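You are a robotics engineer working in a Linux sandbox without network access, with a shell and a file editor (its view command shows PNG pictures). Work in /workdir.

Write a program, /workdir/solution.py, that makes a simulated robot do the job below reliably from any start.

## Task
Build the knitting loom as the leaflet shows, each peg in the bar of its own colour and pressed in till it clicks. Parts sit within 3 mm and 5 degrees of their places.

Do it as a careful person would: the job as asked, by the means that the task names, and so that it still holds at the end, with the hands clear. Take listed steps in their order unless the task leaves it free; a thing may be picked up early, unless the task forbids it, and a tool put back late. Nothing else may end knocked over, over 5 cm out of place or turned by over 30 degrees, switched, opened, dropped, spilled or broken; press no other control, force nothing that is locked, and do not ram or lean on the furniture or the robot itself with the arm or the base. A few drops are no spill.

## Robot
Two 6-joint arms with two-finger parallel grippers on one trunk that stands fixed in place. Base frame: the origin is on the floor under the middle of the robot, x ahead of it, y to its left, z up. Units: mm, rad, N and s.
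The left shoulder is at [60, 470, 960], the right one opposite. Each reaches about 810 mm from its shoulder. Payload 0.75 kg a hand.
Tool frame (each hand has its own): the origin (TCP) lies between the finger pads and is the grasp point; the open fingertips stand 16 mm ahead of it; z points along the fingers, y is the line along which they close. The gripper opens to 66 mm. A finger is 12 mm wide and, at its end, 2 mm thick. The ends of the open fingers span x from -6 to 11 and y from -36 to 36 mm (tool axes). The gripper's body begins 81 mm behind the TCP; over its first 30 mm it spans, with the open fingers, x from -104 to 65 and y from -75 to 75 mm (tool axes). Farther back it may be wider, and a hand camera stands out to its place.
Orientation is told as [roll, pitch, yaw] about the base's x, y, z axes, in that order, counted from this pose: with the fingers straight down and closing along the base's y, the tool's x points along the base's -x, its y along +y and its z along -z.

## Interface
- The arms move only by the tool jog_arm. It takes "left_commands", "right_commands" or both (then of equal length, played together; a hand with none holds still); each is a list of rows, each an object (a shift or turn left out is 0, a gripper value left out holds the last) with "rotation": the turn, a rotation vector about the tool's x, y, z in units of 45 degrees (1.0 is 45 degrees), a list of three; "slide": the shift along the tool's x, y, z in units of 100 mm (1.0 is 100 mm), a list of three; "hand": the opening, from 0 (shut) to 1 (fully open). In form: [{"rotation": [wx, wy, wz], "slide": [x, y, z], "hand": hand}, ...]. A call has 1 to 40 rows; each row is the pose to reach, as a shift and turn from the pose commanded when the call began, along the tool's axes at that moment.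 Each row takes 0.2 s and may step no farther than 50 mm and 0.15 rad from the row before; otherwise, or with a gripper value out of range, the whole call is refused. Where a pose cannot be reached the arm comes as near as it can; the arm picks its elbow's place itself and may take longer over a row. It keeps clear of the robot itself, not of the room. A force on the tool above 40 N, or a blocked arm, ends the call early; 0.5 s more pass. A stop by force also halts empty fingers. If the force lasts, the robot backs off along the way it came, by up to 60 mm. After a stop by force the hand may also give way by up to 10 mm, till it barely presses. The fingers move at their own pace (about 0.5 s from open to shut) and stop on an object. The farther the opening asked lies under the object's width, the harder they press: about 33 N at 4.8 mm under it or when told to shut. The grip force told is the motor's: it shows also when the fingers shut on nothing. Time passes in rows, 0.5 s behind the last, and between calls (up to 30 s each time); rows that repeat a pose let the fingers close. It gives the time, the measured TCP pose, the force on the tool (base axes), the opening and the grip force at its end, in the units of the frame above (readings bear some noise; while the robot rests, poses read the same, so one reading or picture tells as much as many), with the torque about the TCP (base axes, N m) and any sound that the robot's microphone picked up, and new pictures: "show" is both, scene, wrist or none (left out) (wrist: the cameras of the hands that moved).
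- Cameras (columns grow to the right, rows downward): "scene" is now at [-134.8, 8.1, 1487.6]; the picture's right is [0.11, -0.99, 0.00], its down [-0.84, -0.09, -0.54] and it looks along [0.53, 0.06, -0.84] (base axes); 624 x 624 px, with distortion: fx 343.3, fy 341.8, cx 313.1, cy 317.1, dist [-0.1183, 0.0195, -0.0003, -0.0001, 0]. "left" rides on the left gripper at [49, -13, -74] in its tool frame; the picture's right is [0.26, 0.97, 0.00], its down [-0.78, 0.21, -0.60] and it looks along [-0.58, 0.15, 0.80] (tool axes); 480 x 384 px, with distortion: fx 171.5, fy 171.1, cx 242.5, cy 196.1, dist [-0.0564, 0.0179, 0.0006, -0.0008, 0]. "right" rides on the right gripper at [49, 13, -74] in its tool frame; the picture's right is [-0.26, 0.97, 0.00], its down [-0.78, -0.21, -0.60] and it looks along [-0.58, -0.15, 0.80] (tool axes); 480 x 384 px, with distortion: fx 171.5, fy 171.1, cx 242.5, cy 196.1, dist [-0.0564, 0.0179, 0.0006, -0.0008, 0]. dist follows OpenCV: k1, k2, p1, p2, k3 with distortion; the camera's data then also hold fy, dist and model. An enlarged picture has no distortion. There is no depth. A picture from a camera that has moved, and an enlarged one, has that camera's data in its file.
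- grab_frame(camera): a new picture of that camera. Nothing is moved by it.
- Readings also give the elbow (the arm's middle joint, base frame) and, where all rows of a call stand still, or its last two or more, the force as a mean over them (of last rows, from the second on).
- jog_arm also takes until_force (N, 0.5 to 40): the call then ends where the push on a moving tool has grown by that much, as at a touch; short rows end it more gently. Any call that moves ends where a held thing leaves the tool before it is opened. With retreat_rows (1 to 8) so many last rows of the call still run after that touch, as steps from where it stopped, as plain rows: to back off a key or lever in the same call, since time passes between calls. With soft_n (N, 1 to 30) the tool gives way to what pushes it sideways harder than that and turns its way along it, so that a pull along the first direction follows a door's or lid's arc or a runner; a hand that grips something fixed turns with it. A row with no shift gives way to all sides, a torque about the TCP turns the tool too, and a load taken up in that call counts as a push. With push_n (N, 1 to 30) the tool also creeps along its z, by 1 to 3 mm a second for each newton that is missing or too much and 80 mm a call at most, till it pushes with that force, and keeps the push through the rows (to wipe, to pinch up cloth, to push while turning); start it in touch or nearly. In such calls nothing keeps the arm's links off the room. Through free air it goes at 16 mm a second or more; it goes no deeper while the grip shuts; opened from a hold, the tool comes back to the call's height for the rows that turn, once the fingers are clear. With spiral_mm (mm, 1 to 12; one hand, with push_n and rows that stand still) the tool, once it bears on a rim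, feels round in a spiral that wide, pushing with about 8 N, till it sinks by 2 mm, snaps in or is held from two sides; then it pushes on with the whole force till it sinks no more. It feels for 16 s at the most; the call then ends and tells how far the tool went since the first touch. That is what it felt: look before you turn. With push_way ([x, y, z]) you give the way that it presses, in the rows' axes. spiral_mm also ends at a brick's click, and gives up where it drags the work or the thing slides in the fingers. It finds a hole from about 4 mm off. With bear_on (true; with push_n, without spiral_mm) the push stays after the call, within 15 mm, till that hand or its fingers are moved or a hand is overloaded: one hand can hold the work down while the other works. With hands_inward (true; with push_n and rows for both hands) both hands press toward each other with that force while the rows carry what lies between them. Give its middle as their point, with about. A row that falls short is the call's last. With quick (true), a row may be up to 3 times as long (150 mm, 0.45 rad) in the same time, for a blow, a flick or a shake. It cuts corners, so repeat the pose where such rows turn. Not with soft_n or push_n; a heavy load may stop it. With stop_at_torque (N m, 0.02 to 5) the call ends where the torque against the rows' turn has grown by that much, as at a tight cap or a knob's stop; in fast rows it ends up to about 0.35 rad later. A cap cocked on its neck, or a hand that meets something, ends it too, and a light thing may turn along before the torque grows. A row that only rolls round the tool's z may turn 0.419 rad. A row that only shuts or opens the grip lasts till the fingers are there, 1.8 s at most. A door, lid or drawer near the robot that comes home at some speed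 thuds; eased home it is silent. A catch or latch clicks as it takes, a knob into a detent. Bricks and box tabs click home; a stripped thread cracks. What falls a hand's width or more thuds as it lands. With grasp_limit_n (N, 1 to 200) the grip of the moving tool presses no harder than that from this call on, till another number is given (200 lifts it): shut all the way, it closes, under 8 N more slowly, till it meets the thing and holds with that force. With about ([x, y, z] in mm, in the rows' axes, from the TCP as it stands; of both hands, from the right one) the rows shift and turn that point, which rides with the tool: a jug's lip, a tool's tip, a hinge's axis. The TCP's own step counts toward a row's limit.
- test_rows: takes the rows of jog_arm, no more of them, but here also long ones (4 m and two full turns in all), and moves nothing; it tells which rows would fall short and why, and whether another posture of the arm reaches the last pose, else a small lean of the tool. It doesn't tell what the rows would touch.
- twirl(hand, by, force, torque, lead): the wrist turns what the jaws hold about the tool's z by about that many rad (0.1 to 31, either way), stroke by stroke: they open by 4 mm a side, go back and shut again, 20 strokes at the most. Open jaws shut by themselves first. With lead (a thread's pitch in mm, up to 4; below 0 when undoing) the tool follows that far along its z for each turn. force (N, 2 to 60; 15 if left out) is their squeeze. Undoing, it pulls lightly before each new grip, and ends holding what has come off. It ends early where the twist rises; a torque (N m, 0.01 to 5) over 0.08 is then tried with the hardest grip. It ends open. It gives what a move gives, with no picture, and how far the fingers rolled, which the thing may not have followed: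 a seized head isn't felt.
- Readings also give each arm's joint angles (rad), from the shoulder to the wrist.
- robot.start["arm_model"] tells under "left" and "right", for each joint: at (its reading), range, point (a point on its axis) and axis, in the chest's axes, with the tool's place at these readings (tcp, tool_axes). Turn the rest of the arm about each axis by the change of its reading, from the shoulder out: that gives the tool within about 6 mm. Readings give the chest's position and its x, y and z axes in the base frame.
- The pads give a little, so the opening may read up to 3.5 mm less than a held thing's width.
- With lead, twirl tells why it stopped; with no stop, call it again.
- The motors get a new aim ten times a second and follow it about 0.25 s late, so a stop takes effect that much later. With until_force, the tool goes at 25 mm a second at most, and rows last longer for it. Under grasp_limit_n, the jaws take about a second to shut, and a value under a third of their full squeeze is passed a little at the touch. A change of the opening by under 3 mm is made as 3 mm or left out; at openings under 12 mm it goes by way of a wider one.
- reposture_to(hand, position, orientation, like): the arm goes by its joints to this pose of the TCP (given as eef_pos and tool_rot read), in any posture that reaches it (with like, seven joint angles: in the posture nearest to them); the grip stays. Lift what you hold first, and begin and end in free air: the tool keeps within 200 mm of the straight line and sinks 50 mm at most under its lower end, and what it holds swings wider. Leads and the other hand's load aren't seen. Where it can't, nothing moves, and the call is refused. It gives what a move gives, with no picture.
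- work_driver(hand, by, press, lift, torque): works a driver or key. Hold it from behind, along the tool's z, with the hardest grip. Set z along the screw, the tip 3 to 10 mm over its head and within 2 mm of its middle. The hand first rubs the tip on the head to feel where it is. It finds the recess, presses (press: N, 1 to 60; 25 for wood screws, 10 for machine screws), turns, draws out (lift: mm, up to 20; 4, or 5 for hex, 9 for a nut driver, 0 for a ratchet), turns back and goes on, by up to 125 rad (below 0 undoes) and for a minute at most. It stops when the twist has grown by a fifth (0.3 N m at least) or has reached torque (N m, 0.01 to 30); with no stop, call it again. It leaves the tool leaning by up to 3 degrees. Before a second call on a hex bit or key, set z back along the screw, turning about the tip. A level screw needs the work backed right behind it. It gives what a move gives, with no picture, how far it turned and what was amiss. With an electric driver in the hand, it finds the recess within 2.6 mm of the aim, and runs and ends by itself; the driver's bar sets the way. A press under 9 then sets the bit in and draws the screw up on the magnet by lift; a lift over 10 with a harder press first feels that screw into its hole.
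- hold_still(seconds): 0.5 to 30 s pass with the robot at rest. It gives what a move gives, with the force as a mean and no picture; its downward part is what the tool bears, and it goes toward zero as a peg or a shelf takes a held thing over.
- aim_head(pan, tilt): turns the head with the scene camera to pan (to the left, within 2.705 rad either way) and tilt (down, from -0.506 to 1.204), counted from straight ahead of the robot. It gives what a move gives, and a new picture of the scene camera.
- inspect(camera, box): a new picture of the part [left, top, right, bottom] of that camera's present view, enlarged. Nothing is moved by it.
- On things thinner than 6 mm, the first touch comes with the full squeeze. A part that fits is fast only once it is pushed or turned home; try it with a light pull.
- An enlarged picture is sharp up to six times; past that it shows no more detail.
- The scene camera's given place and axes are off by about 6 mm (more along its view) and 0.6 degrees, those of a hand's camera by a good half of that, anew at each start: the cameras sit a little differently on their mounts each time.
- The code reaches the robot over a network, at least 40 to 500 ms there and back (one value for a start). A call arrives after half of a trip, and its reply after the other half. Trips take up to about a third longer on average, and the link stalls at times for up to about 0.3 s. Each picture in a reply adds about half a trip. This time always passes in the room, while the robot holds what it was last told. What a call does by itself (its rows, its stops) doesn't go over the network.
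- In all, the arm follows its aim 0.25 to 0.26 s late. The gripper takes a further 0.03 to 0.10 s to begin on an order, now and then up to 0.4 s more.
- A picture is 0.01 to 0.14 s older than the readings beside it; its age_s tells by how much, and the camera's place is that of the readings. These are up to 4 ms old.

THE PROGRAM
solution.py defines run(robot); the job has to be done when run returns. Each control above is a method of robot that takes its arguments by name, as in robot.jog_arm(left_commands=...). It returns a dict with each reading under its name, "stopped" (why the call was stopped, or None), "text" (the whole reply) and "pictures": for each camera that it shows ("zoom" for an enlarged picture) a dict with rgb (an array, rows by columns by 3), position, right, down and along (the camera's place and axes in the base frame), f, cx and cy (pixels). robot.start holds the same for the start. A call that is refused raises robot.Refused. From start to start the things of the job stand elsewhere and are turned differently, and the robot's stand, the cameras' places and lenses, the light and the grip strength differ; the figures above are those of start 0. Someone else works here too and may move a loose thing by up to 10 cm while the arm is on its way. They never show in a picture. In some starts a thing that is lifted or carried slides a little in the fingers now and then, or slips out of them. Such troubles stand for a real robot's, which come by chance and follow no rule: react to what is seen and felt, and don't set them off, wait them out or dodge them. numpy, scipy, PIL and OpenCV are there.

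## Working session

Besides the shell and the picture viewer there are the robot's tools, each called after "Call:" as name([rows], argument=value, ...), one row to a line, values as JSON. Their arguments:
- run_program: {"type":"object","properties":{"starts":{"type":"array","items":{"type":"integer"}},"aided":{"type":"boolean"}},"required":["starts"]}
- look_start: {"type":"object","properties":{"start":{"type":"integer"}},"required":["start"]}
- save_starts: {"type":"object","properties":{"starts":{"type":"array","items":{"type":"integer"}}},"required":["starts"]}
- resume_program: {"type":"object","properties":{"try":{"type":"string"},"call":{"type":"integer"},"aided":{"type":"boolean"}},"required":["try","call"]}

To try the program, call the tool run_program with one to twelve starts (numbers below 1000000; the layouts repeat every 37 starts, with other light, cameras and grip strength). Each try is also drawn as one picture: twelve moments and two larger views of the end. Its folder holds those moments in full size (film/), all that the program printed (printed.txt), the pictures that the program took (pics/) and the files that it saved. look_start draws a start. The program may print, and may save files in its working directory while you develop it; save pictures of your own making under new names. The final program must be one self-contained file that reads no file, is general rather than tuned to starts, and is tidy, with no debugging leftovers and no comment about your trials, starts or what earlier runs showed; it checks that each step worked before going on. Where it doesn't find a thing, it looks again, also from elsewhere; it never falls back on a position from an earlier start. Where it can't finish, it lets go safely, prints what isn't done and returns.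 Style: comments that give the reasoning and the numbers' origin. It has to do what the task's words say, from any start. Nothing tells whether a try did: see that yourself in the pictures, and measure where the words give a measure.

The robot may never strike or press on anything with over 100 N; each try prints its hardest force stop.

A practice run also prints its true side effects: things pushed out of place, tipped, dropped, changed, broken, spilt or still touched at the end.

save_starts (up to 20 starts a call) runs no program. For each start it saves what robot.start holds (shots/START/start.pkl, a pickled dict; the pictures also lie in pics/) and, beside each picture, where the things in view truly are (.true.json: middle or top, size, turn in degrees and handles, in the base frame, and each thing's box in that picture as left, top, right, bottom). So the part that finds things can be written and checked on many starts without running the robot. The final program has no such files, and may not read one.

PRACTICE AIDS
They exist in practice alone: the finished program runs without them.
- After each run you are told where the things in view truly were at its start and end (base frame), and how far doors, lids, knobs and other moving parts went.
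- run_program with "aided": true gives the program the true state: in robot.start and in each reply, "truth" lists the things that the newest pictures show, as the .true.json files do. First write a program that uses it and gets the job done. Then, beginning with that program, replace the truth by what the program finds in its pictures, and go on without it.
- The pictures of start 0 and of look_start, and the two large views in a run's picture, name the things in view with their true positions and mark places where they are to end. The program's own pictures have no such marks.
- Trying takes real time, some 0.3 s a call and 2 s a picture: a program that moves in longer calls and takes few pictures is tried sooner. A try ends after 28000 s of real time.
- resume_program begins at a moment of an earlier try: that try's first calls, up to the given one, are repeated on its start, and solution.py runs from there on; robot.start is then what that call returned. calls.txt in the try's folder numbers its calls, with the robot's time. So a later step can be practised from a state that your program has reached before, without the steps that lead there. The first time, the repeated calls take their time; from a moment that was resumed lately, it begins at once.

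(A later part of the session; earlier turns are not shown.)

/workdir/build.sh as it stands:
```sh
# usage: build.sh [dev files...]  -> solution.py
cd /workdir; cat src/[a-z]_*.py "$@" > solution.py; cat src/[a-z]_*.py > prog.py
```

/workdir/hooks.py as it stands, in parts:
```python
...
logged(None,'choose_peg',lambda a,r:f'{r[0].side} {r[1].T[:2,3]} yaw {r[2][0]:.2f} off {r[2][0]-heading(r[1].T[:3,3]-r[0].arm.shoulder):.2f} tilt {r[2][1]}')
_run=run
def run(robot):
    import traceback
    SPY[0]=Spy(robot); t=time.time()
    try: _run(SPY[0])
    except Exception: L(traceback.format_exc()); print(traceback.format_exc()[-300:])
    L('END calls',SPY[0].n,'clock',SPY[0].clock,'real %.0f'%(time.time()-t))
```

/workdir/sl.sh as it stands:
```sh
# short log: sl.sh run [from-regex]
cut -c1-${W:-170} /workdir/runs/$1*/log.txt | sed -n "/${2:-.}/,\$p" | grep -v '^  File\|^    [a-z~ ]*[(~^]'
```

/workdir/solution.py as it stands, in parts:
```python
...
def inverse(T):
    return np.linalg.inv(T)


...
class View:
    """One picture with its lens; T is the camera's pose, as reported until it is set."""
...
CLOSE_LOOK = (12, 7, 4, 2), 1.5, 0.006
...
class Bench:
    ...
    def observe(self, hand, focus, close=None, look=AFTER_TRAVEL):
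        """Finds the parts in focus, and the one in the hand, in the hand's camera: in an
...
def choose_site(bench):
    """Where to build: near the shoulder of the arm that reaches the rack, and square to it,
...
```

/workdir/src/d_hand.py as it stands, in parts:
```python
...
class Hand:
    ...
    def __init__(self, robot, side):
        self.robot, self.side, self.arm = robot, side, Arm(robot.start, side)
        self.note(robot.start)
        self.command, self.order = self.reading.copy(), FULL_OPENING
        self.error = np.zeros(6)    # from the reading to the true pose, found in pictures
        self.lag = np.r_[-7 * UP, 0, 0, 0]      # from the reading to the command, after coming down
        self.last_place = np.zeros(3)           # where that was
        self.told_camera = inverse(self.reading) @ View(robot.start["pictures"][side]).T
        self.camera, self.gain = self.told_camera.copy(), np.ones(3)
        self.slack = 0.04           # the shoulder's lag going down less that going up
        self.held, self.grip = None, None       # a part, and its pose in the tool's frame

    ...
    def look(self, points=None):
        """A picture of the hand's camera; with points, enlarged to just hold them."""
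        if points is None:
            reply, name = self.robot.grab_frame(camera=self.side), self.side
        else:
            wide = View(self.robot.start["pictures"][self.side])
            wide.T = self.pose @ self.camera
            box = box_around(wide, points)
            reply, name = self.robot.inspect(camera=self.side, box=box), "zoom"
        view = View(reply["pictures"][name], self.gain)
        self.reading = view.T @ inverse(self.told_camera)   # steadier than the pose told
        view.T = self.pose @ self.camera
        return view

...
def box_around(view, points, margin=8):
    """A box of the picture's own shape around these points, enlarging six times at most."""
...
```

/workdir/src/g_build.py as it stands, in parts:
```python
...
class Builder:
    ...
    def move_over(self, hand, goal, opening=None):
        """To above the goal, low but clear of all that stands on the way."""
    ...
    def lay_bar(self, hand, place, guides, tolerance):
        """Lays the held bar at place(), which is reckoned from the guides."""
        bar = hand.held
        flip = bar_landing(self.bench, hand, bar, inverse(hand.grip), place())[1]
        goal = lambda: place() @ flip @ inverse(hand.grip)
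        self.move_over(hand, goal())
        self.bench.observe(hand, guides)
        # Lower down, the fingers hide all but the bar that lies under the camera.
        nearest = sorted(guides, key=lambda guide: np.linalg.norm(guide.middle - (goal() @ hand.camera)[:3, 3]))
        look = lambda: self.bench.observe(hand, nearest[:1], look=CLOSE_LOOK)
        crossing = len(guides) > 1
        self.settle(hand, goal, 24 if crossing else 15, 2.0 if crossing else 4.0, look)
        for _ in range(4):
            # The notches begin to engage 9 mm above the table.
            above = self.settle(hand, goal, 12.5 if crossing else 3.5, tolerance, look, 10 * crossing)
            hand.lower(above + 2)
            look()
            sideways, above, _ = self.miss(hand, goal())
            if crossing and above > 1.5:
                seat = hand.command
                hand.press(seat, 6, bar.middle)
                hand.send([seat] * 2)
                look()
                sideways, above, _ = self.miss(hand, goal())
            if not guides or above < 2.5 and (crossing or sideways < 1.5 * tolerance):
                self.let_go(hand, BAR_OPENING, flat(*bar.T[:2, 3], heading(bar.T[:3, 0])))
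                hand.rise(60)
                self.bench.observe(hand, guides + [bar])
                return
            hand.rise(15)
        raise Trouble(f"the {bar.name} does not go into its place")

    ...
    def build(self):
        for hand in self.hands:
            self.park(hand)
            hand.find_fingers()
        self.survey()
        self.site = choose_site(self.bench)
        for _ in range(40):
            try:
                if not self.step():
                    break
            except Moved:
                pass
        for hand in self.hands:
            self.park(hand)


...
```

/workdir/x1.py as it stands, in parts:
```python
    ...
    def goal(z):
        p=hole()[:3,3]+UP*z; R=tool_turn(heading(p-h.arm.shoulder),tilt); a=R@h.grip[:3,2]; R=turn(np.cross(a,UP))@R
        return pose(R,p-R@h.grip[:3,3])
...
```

```bash
cd /workdir; sh sl.sh 021 'pick_bar.*purple'; ls runs/021_start0/v*.jpg | tail -1
```

```text
pick_bar c109 t188 purple bar
      choose_bar_grasp left [11.01  0.69 25.09] z[-0.42 -0.36 -0.83] y[ 0.52 -0.85  0.1 ] False strain 1.7 
 v045 c111 l wide w OK [11.6 11.2  0.5  0.2  0.5  0.5] purplebb 303:0.98  
 v046 c113 l close w OK [11.4 11.2  0.8  0.2  0.4  0.5] purplebb 276:0.93  
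      miss 2.60 h21.4 a0.4 F[-0. -0.  3.] w65.8 lag[ 0.3  3.5 -6.3] 
 v047 c115 l close w OK [11.3 11.3  0.9  0.4  0.4  0.5] purplebb 265:0.87  
      miss 1.02 h22.2 a0.1 F[ 3. -2.  4.] w65.8 lag[ 0.   3.7 -6.8] 
 v048 c117 l close w OK [11.2 11.3  0.8  0.3  0.2  0.6] purplebb 230:0.82  
      seek_held 220:0.97 [-4.15 -0.41 26.14] x[ 47.96   1.02 -31.35] z[-31.36   1.76 -47.92] w19.2 
      choose_aside 484.0 148.0 90.1 (0.3s)
lay_bar c120 t207 left
 v049 c122 l wide w OK [11.2 11.3  0.8  0.3  0.2  0.6] purplebb 218:0.92  grip [-4.  -0.4 26.1] [-31.   2. -48.]
 v050 c124 l close w OK [11.2 11.3  0.8  0.3  0.2  0.6] purplebb 212:0.94  grip [-4.1 -0.4 26.1] [-31.   2. -48.]
      miss 1.43 h14.6 a0.4 F[ 2. -1.  2.] w19.2 lag[-1.4  4.4 -7. ] 
 v051 c126 l close w OK [11.2 11.3  0.8  0.3  0.2  0.6] purplebb 184:0.91  grip [-4.1 -0.4 26.2] [-31.   2. -48.]
      miss 1.04 h3.1 a0.4 F[ 2. -0.  2.] w19.2 lag[-1.   4.6 -7. ] 
 v052 c128 l close w OK [11.2 11.3  0.8  0.3  0.2  0.6] purplebb 179:0.92  grip [-4.1 -0.4 26.2] [-31.   2. -48.]
      miss 1.06 h0.8 a0.5 F[-1.  1.  5.] w19.2 lag[-1.   4.6 -7. ] 
 v053 c131 l wide w OK [12.8 11.6  1.7  0.9  2.1  0.6] purplebb 289:0.99  
pick_bar c131 t224 purple bar
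      choose_bar_grasp left [-3.  0. 20.] z[ 0.  0. -1.] y[-0. -1.  0.] True strain 0.0 
 v054 c133 l wide w OK [13.  11.2  0.2 -0.1  0.9  0.5] purplebb 308:0.97  
 v055 c135 l close w OK [12.6 11.2  0.1 -0.1  0.7  0.5] purplebb 310:0.95  
      miss 2.44 h21.1 a0.3 F[ 0. -1.  3.] w32.4 lag[-0.8  3.5 -6.2] 
 v056 c137 l close w OK [12.6 11.2  0.1 -0.1  0.5  0.5] purplebb 311:0.93  
      miss 1.02 h21.9 a0.3 F[ 1. -2.  4.] w32.4 lag[-0.5  3.6 -6.2] 
 v057 c139 l close w OK [12.5 11.3 -0.  -0.1  0.3  0.5] purplebb 308:0.91  
      seek_held 222:0.90 [ 2.   0.5 19.6] x[57.3   0.22  0.31] z[  0.32  -1.05 -57.29] w19.0 
lay_bar c142 t241 left
 v058 c144 l wide w NO [12.5 11.3 -0.  -0.1  0.3  0.5] tealbarb 173:0.75 pinkbarb 0:0.50 purplebb 226:0.93  grip [ 2.   0.5 19.6] [  0.  -1. -57.]
 v059 c144 l FIRST w NO [12.5 11.3 -0.  -0.1  0.3  0.5] tealbarb 164:0.95 pinkbarb 0:0.50 purplebb 226:0.93  grip [ 2.   0.5 19.6] [  0.  -1. -57.]
      seek teal bar True 353.4 102.0 35.0 242:0.54 (1.3s)
 v060 c144 l wide w NO [12.5 11.3 -0.  -0.1  0.3  0.5] tealbarb 173:0.75 pinkbarb 0:0.50 purplebb 226:0.93  grip [ 2.   0.5 19.6] [  0.  -1. -57.]
Traceback (most recent call last):
<run_path>.Trouble: cannot make out the pink bar

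END calls 144 clock 243.9 real 214
runs/021_start0/v060.jpg
```

```bash
cd /workdir; python3 - <<'E'
s=open('src/g_build.py').read()
s=s.replace("""        self.move_over(hand, goal())
        self.bench.observe(hand, guides)
        # Lower down, the fingers hide all but the bar that lies under the camera.
        nearest = sorted(guides, key=lambda guide: np.linalg.norm(guide.middle - (goal() @ hand.camera)[:3, 3]))
        look = lambda: self.bench.observe(hand, nearest[:1], look=CLOSE_LOOK)
""","""        # The fingers hide all but the guide that lies under the camera.
        eye = (goal() @ hand.camera)[:3, 3]
        focus = sorted(guides, key=lambda guide: np.linalg.norm(guide.middle - eye))[:1]
        look = lambda: self.bench.observe(hand, focus, look=CLOSE_LOOK)
        self.move_over(hand, goal())
        self.bench.observe(hand, focus)
""").replace("self.bench.observe(hand, guides + [bar])","self.bench.observe(hand, focus + [bar])")
open('src/g_build.py','w').write(s)
s=open('src/d_hand.py').read()
s=s.replace("""        self.told_camera = inverse(self.reading) @ View(robot.start["pictures"][side]).T
""","""        self.wide = View(robot.start["pictures"][side])
        self.told_camera = inverse(self.reading) @ self.wide.T
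""").replace("""            wide = View(self.robot.start["pictures"][self.side])
            wide.T = self.pose @ self.camera
            box = box_around(wide, points)
""","""            self.wide.T = self.pose @ self.camera
            box = box_around(self.wide, points)
""")
open('src/d_hand.py','w').write(s)
s=open('hooks.py').read()
s=s.replace("_run=run\n","""import io,base64,zlib,copy
class Pk(pickle.Pickler):
    def persistent_id(s,o):
        if isinstance(o,Spy): return 'spy'
        if isinstance(o,type) and o.__name__ in globals() and globals()[o.__name__] is o and o.__module__==Builder.__module__: return o.__name__
        if isinstance(o,np.ndarray) and o.size>150000: return 'big'
class Upk(pickle.Unpickler):
    def persistent_load(s,k): return SPY[0] if k=='spy' else None if k=='big' else globals()[k]
_step=Builder.step
def step(self):
    f=io.BytesIO(); Pk(f,2).dump(self); os.makedirs('st',exist_ok=True); open('st/%d.z'%SPY[0].n,'wb').write(zlib.compress(f.getvalue())); return _step(self)
Builder.step=step
_run=run
""").replace("    try: _run(SPY[0])\n","""    try:
        if 'RESUME' in globals():
            SPY[0].n=RESUME[0]; b=Upk(io.BytesIO(zlib.decompress(base64.b64decode(RESUME[1])))).load(); b.work()
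        else: _run(SPY[0])
""")
open('hooks.py','w').write(s)
s=open('src/g_build.py').read()
s=s.replace("""        self.site = choose_site(self.bench)
        for _ in range(40):""","""        self.site = choose_site(self.bench)
        self.work()

    def work(self):
        for _ in range(40):""")
open('src/g_build.py','w').write(s)
E
cat > resume.sh <<'E'
# resume.sh RUN CALL : builds solution.py that goes on from the state saved at that call
cd /workdir; f=$(ls runs/$1*/st/$2.z); echo "RESUME=($2,'$(base64 -w0 $f)')" > /tmp/res.py; sh build.sh dbg.py hooks.py /tmp/res.py
E
sh build.sh dbg.py hooks.py
```

```text
(no output)
```

Call:
run_program(starts=[0,4,17], aided=true)

```text
start 0: the program ran to its end; ended at 190 s after 105 calls; force stops 0; side effects: loom yellow is still touched; picture: runs/022_start0/film.png
truly, at the start (base frame, mm): loom bar middle [474.0, 150.0, 749.0], turned -15.0 degrees; loom bar middle [476.0, 72.0, 749.0], turned -2.0 degrees; loom bar middle [304.0, 123.0, 749.0], turned 87.0 degrees; loom bar middle [624.0, 114.0, 749.0], turned 85.0 degrees; loom peg middle [442.0, -87.0, 770.0], turned 92.0 degrees; loom peg middle [550.0, -83.0, 770.0], turned 92.0 degrees; loom peg middle [405.0, -50.0, 770.0], turned 92.0 degrees; loom peg middle [513.0, -47.0, 770.0], turned 92.0 degrees; loom peg middle [477.0, -48.0, 770.0], turned 92.0 degrees; loom peg middle [585.0, -44.0, 770.0], turned 92.0 degrees; loom peg middle [514.0, -85.0, 770.0], turned 92.0 degrees; loom peg middle [586.0, -82.0, 770.0], turned 92.0 degrees; loom peg middle [441.0, -49.0, 770.0], turned 92.0 degrees; loom peg middle [478.0, -86.0, 770.0], turned 92.0 degrees; loom peg middle [549.0, -46.0, 770.0], turned 92.0 degrees;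 loom peg middle [406.0, -88.0, 770.0], turned 92.0 degrees
truly, at the end (base frame, mm): loom bar middle [339.0, 93.0, 749.0], turned 31.0 degrees; loom bar middle [386.0, 21.0, 749.0], turned 30.0 degrees; loom bar middle [325.0, 31.0, 764.0], turned 122.0 degrees; loom bar middle [624.0, 114.0, 749.0], turned 85.0 degrees; loom peg middle [442.0, -87.0, 770.0], turned 92.0 degrees; loom peg middle [550.0, -83.0, 770.0], turned 92.0 degrees; loom peg middle [405.0, -50.0, 770.0], turned 92.0 degrees; loom peg middle [513.0, -47.0, 770.0], turned 92.0 degrees; loom peg middle [477.0, -48.0, 770.0], turned 92.0 degrees; loom peg middle [585.0, -44.0, 770.0], turned 92.0 degrees; loom peg middle [514.0, -85.0, 770.0], turned 92.0 degrees; loom peg middle [586.0, -82.0, 770.0], turned 92.0 degrees; loom peg middle [441.0, -49.0, 770.0], turned 92.0 degrees; loom peg middle [478.0, -86.0, 770.0], turned 92.0 degrees; loom peg middle [549.0, -46.0, 770.0], turned 92.0 degrees; loom peg middle [406.0, -88.0, 770.0], turned 92.0 degrees
                ~~^^^^^^^^
  File "solution.py", line 1317, in lay_bar
    above = self.settle(hand, goal, 12.5 if crossing else 3.5, tolerance, look, 10 * crossing)
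  File "solution.py", line 1229, in settle
    raise Trouble("the hand does not settle")
<run_path>.Trouble: the hand does not settle

start 4: the program ran to its end; ended at 299 s after 202 calls; force stops 0; side effects: loom yellow is still touched; picture: runs/022_start4/film.png
truly, at the start (base frame, mm): loom bar middle [427.0, 262.0, 749.0], turned 23.0 degrees; loom bar middle [404.0, 118.0, 749.0], turned 2.0 degrees; loom bar middle [309.0, 219.0, 749.0], turned 79.0 degrees; loom bar middle [620.0, 193.0, 749.0], turned 114.0 degrees; loom peg middle [423.0, 8.0, 770.0], turned 100.0 degrees; loom peg middle [530.0, 27.0, 770.0], turned 100.0 degrees; loom peg middle [381.0, 39.0, 770.0], turned 100.0 degrees; loom peg middle [488.0, 58.0, 770.0], turned 100.0 degrees; loom peg middle [452.0, 52.0, 770.0], turned 100.0 degrees; loom peg middle [558.0, 71.0, 770.0], turned 100.0 degrees; loom peg middle [494.0, 21.0, 770.0], turned 100.0 degrees; loom peg middle [565.0, 33.0, 770.0], turned 100.0 degrees; loom peg middle [417.0, 46.0, 770.0], turned 100.0 degrees; loom peg middle [459.0, 14.0, 770.0], turned 100.0 degrees; loom peg middle [523.0, 64.0, 770.0], turned 100.0 degrees; loom peg middle [388.0, 2.0, 770.0], turned 100.0 degrees
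truly, at the end (base frame, mm): loom bar middle [493.0, 232.0, 749.0], turned -36.0 degrees; loom bar middle [445.0, 159.0, 749.0], turned -35.0 degrees; loom bar middle [432.0, 223.0, 759.0], turned 54.0 degrees; loom bar middle [620.0, 193.0, 749.0], turned 114.0 degrees; loom peg middle [423.0, 8.0, 770.0], turned 100.0 degrees; loom peg middle [530.0, 27.0, 770.0], turned 100.0 degrees; loom peg middle [381.0, 39.0, 770.0], turned 100.0 degrees; loom peg middle [488.0, 58.0, 770.0], turned 100.0 degrees; loom peg middle [452.0, 52.0, 770.0], turned 100.0 degrees; loom peg middle [558.0, 71.0, 770.0], turned 100.0 degrees; loom peg middle [494.0, 21.0, 770.0], turned 100.0 degrees; loom peg middle [565.0, 33.0, 770.0], turned 100.0 degrees; loom peg middle [417.0, 46.0, 770.0], turned 100.0 degrees; loom peg middle [459.0, 14.0, 770.0], turned 100.0 degrees; loom peg middle [523.0, 64.0, 770.0], turned 100.0 degrees; loom peg middle [388.0, 2.0, 770.0], turned 100.0 degrees
                ~~^^^^^^^^
  File "solution.py", line 1317, in lay_bar
    above = self.settle(hand, goal, 12.5 if crossing else 3.5, tolerance, look, 10 * crossing)
  File "solution.py", line 1229, in settle
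    raise Trouble("the hand does not settle")
<run_path>.Trouble: the hand does not settle

start 17: the program ran to its end; ended at 1019 s after 868 calls; force stops 0; side effects: none; picture: runs/022_start17/film.png
truly, at the start (base frame, mm): loom bar middle [486.0, 156.0, 749.0], turned 30.0 degrees; loom bar middle [483.0, 61.0, 749.0], turned -7.0 degrees; loom bar middle [304.0, 40.0, 749.0], turned 73.0 degrees; loom bar middle [629.0, 116.0, 749.0], turned 65.0 degrees; loom peg middle [465.0, -101.0, 770.0], turned 103.0 degrees; loom peg middle [571.0, -78.0, 770.0], turned 103.0 degrees; loom peg middle [422.0, -72.0, 770.0], turned 103.0 degrees; loom peg middle [527.0, -48.0, 770.0], turned 103.0 degrees; loom peg middle [492.0, -56.0, 770.0], turned 103.0 degrees; loom peg middle [598.0, -33.0, 770.0], turned 103.0 degrees; loom peg middle [536.0, -85.0, 770.0], turned 103.0 degrees; loom peg middle [606.0, -70.0, 770.0], turned 103.0 degrees; loom peg middle [457.0, -64.0, 770.0], turned 103.0 degrees; loom peg middle [500.0, -93.0, 770.0], turned 103.0 degrees; loom peg middle [562.0, -41.0, 770.0], turned 103.0 degrees; loom peg middle [430.0, -109.0, 770.0], turned 103.0 degrees
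truly, at the end (base frame, mm): loom bar middle [358.0, 111.0, 749.0], turned -9.0 degrees; loom bar middle [345.0, 22.0, 749.0], turned -8.0 degrees; loom bar middle [307.0, 74.0, 749.0], turned 82.0 degrees; loom bar middle [629.0, 116.0, 749.0], turned 65.0 degrees; loom peg middle [465.0, -101.0, 770.0], turned 103.0 degrees; loom peg middle [571.0, -78.0, 770.0], turned 103.0 degrees; loom peg middle [422.0, -72.0, 770.0], turned 103.0 degrees; loom peg middle [527.0, -48.0, 770.0], turned 103.0 degrees; loom peg middle [492.0, -56.0, 770.0], turned 103.0 degrees; loom peg middle [598.0, -33.0, 770.0], turned 103.0 degrees; loom peg middle [536.0, -85.0, 770.0], turned 103.0 degrees; loom peg middle [606.0, -70.0, 770.0], turned 103.0 degrees; loom peg middle [457.0, -64.0, 770.0], turned 103.0 degrees; loom peg middle [500.0, -93.0, 770.0], turned 103.0 degrees; loom peg middle [562.0, -41.0, 770.0], turned 103.0 degrees; loom peg middle [430.0, -109.0, 770.0], turned 103.0 degrees
```

```bash
cd /workdir; tail -qn1 runs/02[2-4]*/log.txt
```

```text
END calls 105 clock 189.2 real 204
END calls 868 clock 1019.2 real 1091
END calls 202 clock 298.5 real 335
```

```bash
cd /workdir; sh sl.sh 022_start0 | awk '/pick_bar.*pink/{f=1} f' | cut -c1-150 | head -50; echo; sh sl.sh 022_start17 | grep -v '^ v\|miss\|choose_bar\|seek' | cut -c1-100 | head -30
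```

```text
pick_bar c48 t84 pink bar
      choose_bar_grasp left [ 1.93  0.   21.53] z[ 0.3   0.   -0.96] y[0. 1. 0.] True strain 0.3 
 v019 c50 l wide w OK [10.5 10.   0.7 -0.  -0.3  0.6] pinkbarb 317:0.99  
 v020 c52 l close w OK [10.6 10.1  0.6 -0.1 -0.2  0.6] pinkbarb 308:0.95  
      miss 1.87 h21.6 a0.3 F[-0. -0.  3.] w31.7 lag[-0.5  3.9 -6.4] 
 v021 c54 l close w OK [10.6  9.9  0.5 -0.2 -0.2  0.6] pinkbarb 301:0.93  
      seek_held 216:0.87 [ 6.29  0.08 19.31] x[-54.82   0.01  16.69] z[-16.69  -0.15 -54.82] w18.7 
lay_bar c57 t98 left
 v022 c59 l wide w OK [11.2  9.3  0.8  0.2 -0.3  0.5] tealbarb 319:0.97 pinkbarb 216:0.86  grip [ 6.2  0.1 19.4] [-17.   0. -55.]
 v023 c61 l close w OK [11.3  9.4  0.4  0.2 -0.3  0.5] tealbarb 133:0.93 pinkbarb 216:0.96  grip [ 6.3  0.  19.4] [-17.   0. -55.]
      miss 2.44 h10.2 a0.6 F[ 2. -3.  1.] w18.7 lag[ 0.3  2.5 -3.3] 
 v024 c63 l close w OK [11.2  9.5  0.6  0.1 -0.3  0.5] tealbarb 112:0.95 pinkbarb 216:0.97  grip [ 6.2  0.  19.3] [-17.   0. -55.]
      miss 1.89 h6.4 a0.2 F[ 2. -3.  3.] w18.7 lag[-0.3  3.  -5.1] 
 v025 c65 l close w OK [11.3  9.5  0.4  0.1 -0.3  0.5] tealbarb 98:0.97 pinkbarb 216:0.98  grip [ 6.3  0.  19.4] [-17.   0. -55.]
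      miss 1.37 h4.2 a0.3 F[ 1. -2.  3.] w18.7 lag[-0.2  3.5 -5.8] 
 v026 c67 l close w OK [11.2  9.3  0.6  0.  -0.3  0.5] tealbarb 99:0.92 pinkbarb 216:0.98  grip [ 6.3  0.  19.3] [-17.   0. -55.]
      miss 0.52 h1.7 a0.4 F[-3.  4.  3.] w18.7 lag[-0.2  3.  -4.9] 
 v027 c69 l close w OK [11.2  9.4  0.6  0.  -0.1  0.5] tealbarb 100:0.81 pinkbarb 216:0.98  grip [ 6.2  0.  19.3] [-17.   0. -55.]
      miss 0.98 h0.0 a0.4 F[-1.  0.  6.] w18.7 lag[-0.2  3.  -4.9] 
 v028 c72 l wide w OK [11.3  9.3  0.8  0.1 -0.3  0.4] tealbarb 248:0.94 pinkbarb 304:0.98  
pick_bar c72 t123 yellow bar
      choose_bar_grasp left [-3.  0. 20.] z[ 0.  0. -1.] y[-0. -1.  0.] True strain 0.0 
 v029 c74 l wide w OK [ 9.9  8.8  0.7  0.3 -0.3  0.4] yellowbb 311:0.98  
 v030 c76 l close w NO [ 9.9  8.8  0.7  0.3 -0.3  0.4] yellowbb 206:0.00  
 v031 c76 l FIRST w NO [ 9.9  8.8  0.7  0.3 -0.3  0.4] yellowbb 204:0.00  
      seek yellow bar True 391.6 176.7 36.3 236:0.24 (0.3s)
 v032 c76 l wide w OK [10.   9.1  0.3  0.1 -0.1  0.3] yellowbb 206:0.93  
      miss 45.64 h22.5 a0.7 F[ 0. -1.  4.] w31.7 lag[-2.3  3.9 -5.8] 
 v033 c78 l close w OK [10.   9.   0.1  0.2 -0.1  0.3] yellowbb 311:0.99  
      miss 0.37 h22.5 a0.3 F[ 1. -0.  3.] w31.7 lag[-1.4  5.  -7.2] 
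 v034 c80 l close w OK [10.   9.   0.1  0.3 -0.1  0.3] yellowbb 310:0.92  
      seek_held 226:0.99 [ 2.03  0.05 19.46] x[57.3   0.07  0.03] z[  0.03   0.36 -57.3 ] w18.7 
lay_bar c83 t145 left
 v035 c85 l wide w OK [10.9  9.3  0.1  0.1 -0.5  0.3] tealbarb 219:0.89 yellowbb 227:0.95  grip [ 2.1  0.1 19.5] [  0.  -0. -57.]
 v036 c87 l close w OK [10.9  9.2 -0.1 -0.  -0.4  0.3] tealbarb 214:0.99 yellowbb 227:0.98  grip [ 2.1  0.1 19.5] [  0.   0. -57.]
      miss 3.26 h23.1 a0.2 F[ 1. -2.  2.] w18.7 lag[-1.8  2.3 -6.3] 
 v037 c89 l close w OK [10.9  9.3  0.2 -0.  -0.5  0.3] tealbarb 221:0.95 yellowbb 227:0.98  grip [ 2.1  0.  19.5] [  0.   0. -57.]
      miss 0.73 h25.0 a0.4 F[ 1. -2.  3.] w18.7 lag[-1.6  2.6 -6.7] 
 v038 c91 l close w OK [10.9  9.2  0.1 -0.1 -0.5  0.3] tealbarb 216:0.97 yellowbb 227:0.98  grip [ 2.1  0.  19.5] [  0.   0. -57.]
      miss 0.70 h11.6 a0.4 F[ 0. -1.  2.] w18.7 lag[-1.7  2.7 -6.6] 
 v039 c93 l close w OK [10.9  9.   0.3 -0.1 -0.5  0.3] tealbarb 217:0.96 yellowbb 227:0.99  grip [ 2.1  0.  19.5] [  0.   0. -57.]
      miss 0.89 h12.2 a0.3 F[ 1. -2.  2.] w18.7 lag[-1.4  2.8 -6.4] 
 v040 c95 l close w OK [10.8  9.   0.1 -0.1 -0.5  0.3] tealbarb 214:0.98 yellowbb 227:0.99  grip [ 2.1  0.  19.5] [  0.   0. -57.]
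      miss 0.99 h12.6 a0.4 F[ 1. -2.  2.] w18.7 lag[-1.3  2.7 -6.9] 
 v041 c97 l close w OK [11.   8.8  0.1 -0.1 -0.5  0.3] tealbarb 215:0.96 yellowbb 227:0.98  grip [ 2.1  0.  19.5] [  0.   0. -57.]
      miss 1.55 h11.2 a0.7 F[-0.  1.  2.] w18.7 lag[-1.3  2.4 -6.1] 
 v042 c99 l close w OK [11.2  8.5  0.3 -0.1 -0.5  0.4] tealbarb 222:0.97 yellowbb 227:0.98  grip [ 2.1  0.  19.5] [  0.   0. -57.]
      miss 4.50 h18.4 a1.6 F[ 0. -2.  8.] w18.7 lag[-1.9  3.7 -9.3] 
 v043 c101 l close w OK [11.2  8.6  0.2 -0.1 -0.5  0.4] tealbarb 218:0.98 yellowbb 226:0.98  grip [ 2.1  0.1 19.5] [  0.   0. -57.]
      miss 1.97 h18.2 a0.7 F[-1.  2. 12.] w18.7 lag[ -3.    4.8 -12.7] 

      find_fingers False [0. 0. 0.] gain [1. 1. 1.] (0.7s)
      find_fingers True [ 0.6  -2.45 -2.8 ] gain [0.79 0.84 0.89] (0.7s)
survey c4 t5
      choose_site 352.0 64.0 -8.6 (0.8s)
pick_bar c6 t6 yellow bar
      choose_aside 352.0 184.0 149.4 (0.3s)
lay_bar c17 t27 left
pick_bar c28 t41 teal bar
lay_bar c37 t53 left
pick_bar c48 t66 pink bar
lay_bar c57 t77 left
pick_bar c70 t93 pink bar
lay_bar c79 t103 left
pick_bar c94 t121 pink bar
lay_bar c103 t131 left
pick_bar c118 t149 pink bar
lay_bar c127 t159 left
pick_bar c144 t179 pink bar
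lay_bar c153 t189 left
pick_bar c168 t207 pink bar
lay_bar c177 t217 left
pick_bar c192 t236 pink bar
lay_bar c201 t246 left
pick_bar c214 t261 pink bar
lay_bar c223 t271 left
pick_bar c239 t289 pink bar
lay_bar c248 t299 left
pick_bar c261 t314 pink bar
lay_bar c270 t324 left
pick_bar c281 t336 pink bar
```

```bash
cd /workdir && ls && wc -l src/*.py && cat src/a_geom.py src/b_shapes.py
```

```text
build.sh
cat0.sh
dbg.py
e1.py
hooks.py
kin0.py
lib0.py
m.png
m2.png
mont.py
pics
plot.py
prog.py
resume.sh
runs
shots
sl.sh
solution.py
src
start0
t1.pkl
t1.py
t2.py
t3.py
t4.py
t5.py
t6.py
t7.py
t8.py
t9.py
tab.py
vis0.py
x1.py
   93 src/a_geom.py
  231 src/b_shapes.py
  231 src/c_vision.py
  238 src/d_hand.py
  209 src/e_bench.py
  169 src/f_plan.py
  279 src/g_build.py
 1450 total
"""Builds the knitting loom: four notched bars joined to a square, then twelve pegs.

The arms are soft and their readings are off by millimetres and degrees, so nothing is
done blind: the outlines of the known shapes are fitted to the hand camera's pictures,
which gives the held part and its goal in one frame, and the hand is corrected until
they agree. Lengths are in mm, angles in rad, poses are 4 x 4 matrices.
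"""
from itertools import product

import cv2
import numpy as np

# ---------------------------------------------------------------- geometry

TABLE = 740.0                       # height of the table top
UP = np.array([0.0, 0.0, 1.0])
FINGERS_DOWN = np.diag([-1.0, 1.0, -1.0])   # the tool's axes at roll = pitch = yaw = 0


def turn(vector):
    """Rotation matrix of a rotation vector."""
    return cv2.Rodrigues(np.asarray(vector, float))[0]


def turn_vector(R):
    """Rotation vector of a rotation matrix (exact for the smallest turns too)."""
    sine = np.array([R[2, 1] - R[1, 2], R[0, 2] - R[2, 0], R[1, 0] - R[0, 1]]) / 2
    size, cosine = np.linalg.norm(sine), (np.trace(R[:3, :3]) - 1) / 2
    if cosine < -0.9:
        return cv2.Rodrigues(np.ascontiguousarray(R[:3, :3]))[0].ravel()
    return sine * np.arctan2(size, cosine) / max(size, 1e-12)


def pose(R=np.eye(3), p=(0, 0, 0)):
    T = np.eye(4)
    T[:3, :3], T[:3, 3] = R, p
    return T


def shift(*p):
    return pose(p=np.ravel(p))


def flat(x, y, yaw):
    """Pose of a thing that lies on the table."""
    return pose(turn(UP * yaw), (x, y, TABLE))


def inverse(T):
    return np.linalg.inv(T)


def apply(T, points):
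    return np.asarray(points, float) @ T[:3, :3].T + T[:3, 3]


def nudged(T, change):
    """T shifted by change[:3] and turned about its own origin by change[3:] (base axes)."""
    return pose(turn(change[3:]) @ T[:3, :3], T[:3, 3] + change[:3])


def difference(A, B):
    """The change that nudges B onto A."""
    return np.r_[A[:3, 3] - B[:3, 3], turn_vector(A[:3, :3] @ B[:3, :3].T)]


def unit(v):
    return v / np.maximum(np.linalg.norm(v, axis=-1, keepdims=True), 1e-12)


def dot(a, b):
    return (a * b).sum(-1)


def heading(v):
    return np.arctan2(v[1], v[0])


def wrap(angle, period=2 * np.pi):
    return (angle + period / 2) % period - period / 2


def from_axes(axes, position):
    """Pose from three axes that were rounded, squared up again."""
    u, _, vt = np.linalg.svd(np.array(axes, float).T)
    return pose(u @ vt, position)


def tool_turn(yaw, tilt):
    """Fingers pointing down, then swung out towards yaw by tilt; the camera hangs low."""
    return turn(UP * yaw) @ turn([0, -tilt, 0]) @ FINGERS_DOWN


# ---------------------------------------------------------------- shapes
# Sizes were measured in enlarged hand-camera pictures. Each shape tells which lines of
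# sight it blocks, and lists points of its outline as seen from an eye: rows of
# [point, tangent, outward direction, is the rim of a hole].

TEAL, PINK, YELLOW, PURPLE, WOOD, DARK, UNKNOWN = range(1, 8)
NAMES = {TEAL: "teal", PINK: "pink", YELLOW: "yellow", PURPLE: "purple"}
BAR_LENGTH, BAR_WIDTH, BAR_HEIGHT = 132.0, 20.0, 18.0
HOLES = (-45.0, -15.0, 15.0, 45.0)  # along a bar; the outer two lie in the notches
SPAN = 90.0                         # between the notches, and so between parallel bars
RACK_LENGTH, RACK_WIDTH, RACK_HEIGHT = 214.0, 68.0, 20.0
PIN, PEG_LENGTH = 14.0, 47.4        # a peg's origin is the tip of its pin
SLOTS = [shift(36.0 * (i - 2.5), y, RACK_HEIGHT - PIN) for y in (19.0, -19.0) for i in range(6)]
PAD = np.array([3.0, 0.0, 9.0])     # the middle of the fingertips' pads, in the tool's frame
GOOD = 0.5                          # support above which a part counts as seen in its place


def passes_through(normals, limits, eye, points):
    """Which lines from the eye to the points cross the solid normals @ p <= limits."""
    rate, room = (points - eye) @ normals.T, limits - normals @ eye
    at = room / np.where(abs(rate) < 1e-9, 1e-9, rate)
    enter = np.where(rate <= -1e-9, at, 0).max(1)
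    leave = np.where(rate > -1e-9, at, 1).min(1)
    return np.maximum(enter, 0) < np.minimum(leave, 1)


def signed_distance(beyond):
    """From how far a point lies beyond a solid's faces in each direction; below 0 inside."""
    return np.linalg.norm(np.maximum(beyond, 0), axis=-1) + np.minimum(beyond.max(-1), 0)


class Prism:
    """A side profile (x, z), drawn out across y, with holes from above."""

    def __init__(self, colour, profile, width, blocks, holes=(), spacing=1.5):
        self.colour, half = colour, width / 2
        self.blocks = [(np.array([x0, -half, z0]), np.array([x1, half, z1]))
                       for x0, x1, z0, z1 in blocks]
        corners = np.array([(x, 0, z) for x, z in profile], float)
        following = np.roll(corners, -1, 0)
        self.centre = (corners.min(0) + corners.max(0)) / 2
        self.radius = np.hypot(np.linalg.norm(corners - self.centre, axis=1).max(), half)
        across = np.array([0.0, 1.0, 0.0])
        normals = np.cross(across, unit(following - corners))
        normals *= np.sign(np.cross(following, corners)[:, 1].sum())    # point them outward
        creases = []                # start, end and the normals of the two faces
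        for i, (a, b) in enumerate(zip(corners, following)):
            creases += [(a + s * half * across, b + s * half * across, normals[i], s * across)
                        for s in (-1, 1)]
            if dot(normals[i - 1], b - a) < 0:
                creases.append((a - half * across, a + half * across, normals[i - 1], normals[i]))
        rows = []
        for a, b, first, second in creases:
            count = int(max(1, np.linalg.norm(b - a) // spacing))
            rows += [np.r_[a + (b - a) * (j + 0.5) / count, unit(b - a), first, second]
                     for j in range(count)]
        self.creases = np.array(rows)
        ring = [np.array([np.cos(a), np.sin(a), 0]) for a in np.arange(20) * np.pi / 10]
        self.rims = np.array([np.r_[hole + 4.15 * u, np.cross(UP, u), -u, 1]
                              for hole in holes for u in ring]).reshape(-1, 10)

    def blocks_sight(self, eye, points):
        faces = np.r_[np.eye(3), -np.eye(3)]
        return np.any([passes_through(faces, np.r_[high, -low] - 0.15, eye, points)
                       for low, high in self.blocks], 0)

    def outline(self, eye):
        point, tangent, first, second = np.split(self.creases, 4, 1)
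        edge = (dot(eye - point, first) > 0) != (dot(eye - point, second) > 0)
        return np.r_[np.c_[point, tangent, first + second, 0 * point[:, 0]][edge], self.rims]

    def distance(self, points):
        return np.min([signed_distance(np.maximum(low - points, points - high))
                       for low, high in self.blocks], 0)


def bar_shape(colour):
    """Teal and pink lie with their notches up, yellow and purple with them down."""
    end, top, floor, half, chamfer = BAR_LENGTH / 2, BAR_HEIGHT, BAR_HEIGHT / 2, 10.5, 1.0
    profile = [(-end, 0), (end, 0), (end, top)]
    for x in (SPAN / 2, -SPAN / 2):
        profile += [(x + half + chamfer, top), (x + half, top - chamfer), (x + half, floor),
                    (x - half, floor), (x - half, top - chamfer), (x - half - chamfer, top)]
    profile.append((-end, top))
    inner, outer = SPAN / 2 - half - chamfer / 2, SPAN / 2 + half + chamfer / 2
    blocks = [(-end, end, 0, floor), (-end, -outer, 0, top), (-inner, inner, 0, top),
              (outer, end, 0, top)]
    holes = [np.array([x, 0, top]) for x in HOLES]
    if colour in (YELLOW, PURPLE):
        profile = [(x, top - z) for x, z in profile]
        blocks = [(x0, x1, top - z1, top - z0) for x0, x1, z0, z1 in blocks]
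    else:
        holes[0][2] = holes[3][2] = floor
    return Prism(colour, profile, BAR_WIDTH, blocks, holes)


def rack_shape():
    end, top = RACK_LENGTH / 2, RACK_HEIGHT
    return Prism(WOOD, [(-end, 0), (end, 0), (end, top), (-end, top)], RACK_WIDTH,
                 [(-end, end, 0, top)], [apply(slot, PIN * UP) for slot in SLOTS], 3.0)


class PegShape:
    """Pin, collar, shaft and head, as (height, radius) turned about z."""
    PROFILE = np.array([(0, 2.4), (1.6, 3.7), (PIN, 3.7), (PIN, 5.9), (16.6, 5.9), (17.5, 4.9),
                        (40, 4.9), (42.2, 6.5), (45, 6.5), (PEG_LENGTH, 4.1)])
    colour, centre, radius = UNKNOWN, UP * PEG_LENGTH / 2, PEG_LENGTH / 2 + 1

    def __init__(self):
        cones = np.c_[self.PROFILE[:-1], self.PROFILE[1:]]
        self.cones = cones[cones[:, 2] > cones[:, 0]]

    def blocks_sight(self, eye, points):
        z0, r0, z1, r1 = self.cones.T
        ray, slope = points - eye, (r1 - r0) / (z1 - z0)
        rise = np.where(abs(ray[:, 2:]) < 1e-9, 1e-9, ray[:, 2:])
        ends = (z0 + 0.02 - eye[2]) / rise, (z1 - 0.02 - eye[2]) / rise
        low, high = np.maximum(np.minimum(*ends), 0), np.minimum(np.maximum(*ends), 1)
        # Along a ray, distance from the axis squared less radius squared is a parabola.
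        start, growth = r0 - 0.1 + slope * (eye[2] - z0), slope * rise
        a = dot(ray[:, :2], ray[:, :2])[:, None] - growth ** 2
        b = (ray[:, :2] @ eye[:2])[:, None] - start * growth
        c = eye[:2] @ eye[:2] - start ** 2
        vertex = np.clip(-b / np.where(abs(a) < 1e-9, 1e-9, a), low, high)
        least = np.min([a * t * t + 2 * b * t + c for t in (low, high, vertex)], 0)
        return ((low < high) & (least < 0)).any(1)

    def outline(self, eye):
        angles = np.arange(36) * np.pi / 18
        out = np.c_[np.cos(angles), np.sin(angles), 0 * angles]
        steps = unit(np.diff(np.r_[[(0, 0)], self.PROFILE, [(PEG_LENGTH, 0)]], axis=0))
        normals = out * steps[:, :1, None] - UP * steps[:, 1:, None]
        point = out * self.PROFILE[:, 1:, None] + UP * self.PROFILE[:, :1, None]
        edge = (dot(eye - point, normals[:-1]) > 0) != (dot(eye - point, normals[1:]) > 0)
        rows = [np.concatenate([point, np.broadcast_to(np.cross(UP, out), point.shape),
                                normals[:-1] + normals[1:]], 2)[edge]]
        for z0, r0, z1, r1 in self.cones:
            grazing = (r0 + (r1 - r0) / (z1 - z0) * (eye[2] - z0)) / max(np.hypot(*eye[:2]), 1e-6)
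            if abs(grazing) < 1:
                count = int(np.ceil((z1 - z0) / 0.8))
                t = (np.arange(count)[:, None] + 0.5) / count
                for angle in heading(eye) + np.arccos(grazing) * np.array([-1, 1]):
                    u = np.array([np.cos(angle), np.sin(angle), 0])
                    line = u * (r1 - r0) + UP * (z1 - z0)
                    rows.append(np.c_[u * r0 + UP * z0 + line * t, 0 * t + unit(line), 0 * t + u])
        rows = np.vstack(rows)
        return np.c_[rows, np.zeros(len(rows))]

    def distance(self, points):
        """Signed, to a cylinder as wide as the head."""
        return signed_distance(np.stack([np.hypot(points[..., 0], points[..., 1]) - 6.5,
                                         abs(points[..., 2] - PEG_LENGTH / 2) - PEG_LENGTH / 2], -1))


class FingerShape:
    """The two wedge-shaped fingers in the tool's frame, at a given opening."""
    colour, centre, radius = DARK, np.zeros(3), 150.0
    TIP, BACK, FRONT, THICK = 16.0, -1.8, 7.6, 3.4      # the tip's z, its x from-to, its y
    BACK_SLOPE, FRONT_SLOPE, INNER_SLOPE, OUTER_SLOPE = 0.37, 0.21, 0.11, 0.41

    def __init__(self, opening):
        self.half = opening / 2

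    def section(self, s):
        """x from-to and outer y of a finger, s behind its tip."""
        return (self.BACK - self.BACK_SLOPE * s, self.FRONT + self.FRONT_SLOPE * s,
                self.half + self.THICK + self.OUTER_SLOPE * s)

    def blocks_sight(self, eye, points):
        wedge = np.array([(0, 0, 1), (0, -1, 0), (-1, 0, self.BACK_SLOPE),
                          (1, 0, self.FRONT_SLOPE), (0, 1, self.OUTER_SLOPE)])
        back, front, outer = self.section(self.TIP)
        root = np.r_[np.eye(3), -np.eye(3)]     # the bulge where a finger is mounted
        solids = ((wedge, np.array([self.TIP, -self.half, -back, front, outer]) - 0.2),
                  (root, np.array([29, self.half + 31, -43, 35, -self.half - 3, 90])))
        return np.any([passes_through(faces * (1, s, 1), limits, eye, points)
                       for faces, limits in solids for s in (-1, 1)], 0)

    def surface(self):
        """Points on the fingers, the camera and the gripper's body, to test for room."""
        points = []
        for s in np.arange(0, 81, 4):
            back, front, outer = self.section(s)
            inner = self.half + self.INNER_SLOPE * s
            points += [(x, sign * y, self.TIP - s) for x in np.linspace(back, front, 4)
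                       for y in np.linspace(inner, outer, 4) for sign in (-1, 1)]
        points += [(x, y, -81) for x in np.linspace(-104, 65, 15) for y in np.linspace(-75, 75, 13)]
        return np.array(points + [(x, y, -70) for x in (40, 50, 60) for y in range(-30, 31, 10)])

    def outline(self, eye):
        (back, front, outer), (back2, front2, outer2) = self.section(0), self.section(20)
        inner, z = self.half, self.TIP
        lines = np.array([
            [(back, inner, z), (front, inner, z), (0, -1, 1)],
            [(back, inner, z), (back2, inner + 20 * self.INNER_SLOPE, z - 20), (0, -1, 0)],
            [(front, outer, z), (front2, outer2, z - 20), (1, 0, 1)]])
        return np.array([np.r_[a + (b - a) * t, unit(b - a), out, 0]
                         for a, b, out in np.r_[lines, lines * (1, -1, 1)]
                         for t in np.linspace(0.12, 0.88, 12)])


class Part:
    """A shape at a pose. After a fit, seen counts the points of its outline that should
    show, and support is the share of them that was found."""

    def __init__(self, shape, T, host=None):
        self.shape, self.colour, self.T = shape, shape and shape.colour, T
        self.seen, self.support = 0, 0.0
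        self.host = host            # the part that it stands in or is joined to

    @property
    def shows(self):
        return self.seen >= 20 and self.support > GOOD

    @property
    def root(self):
        return self.host.root if self.host else self

    @property
    def middle(self):
        return apply(self.T, self.shape.centre)

    @property
    def name(self):
        kind = "peg" if isinstance(self.shape, PegShape) else "bar"
        return f"{NAMES[self.colour]} {kind}" if self.colour in NAMES else "rack"

    def distance(self, points):
        return self.shape.distance(apply(inverse(self.T), points))
```

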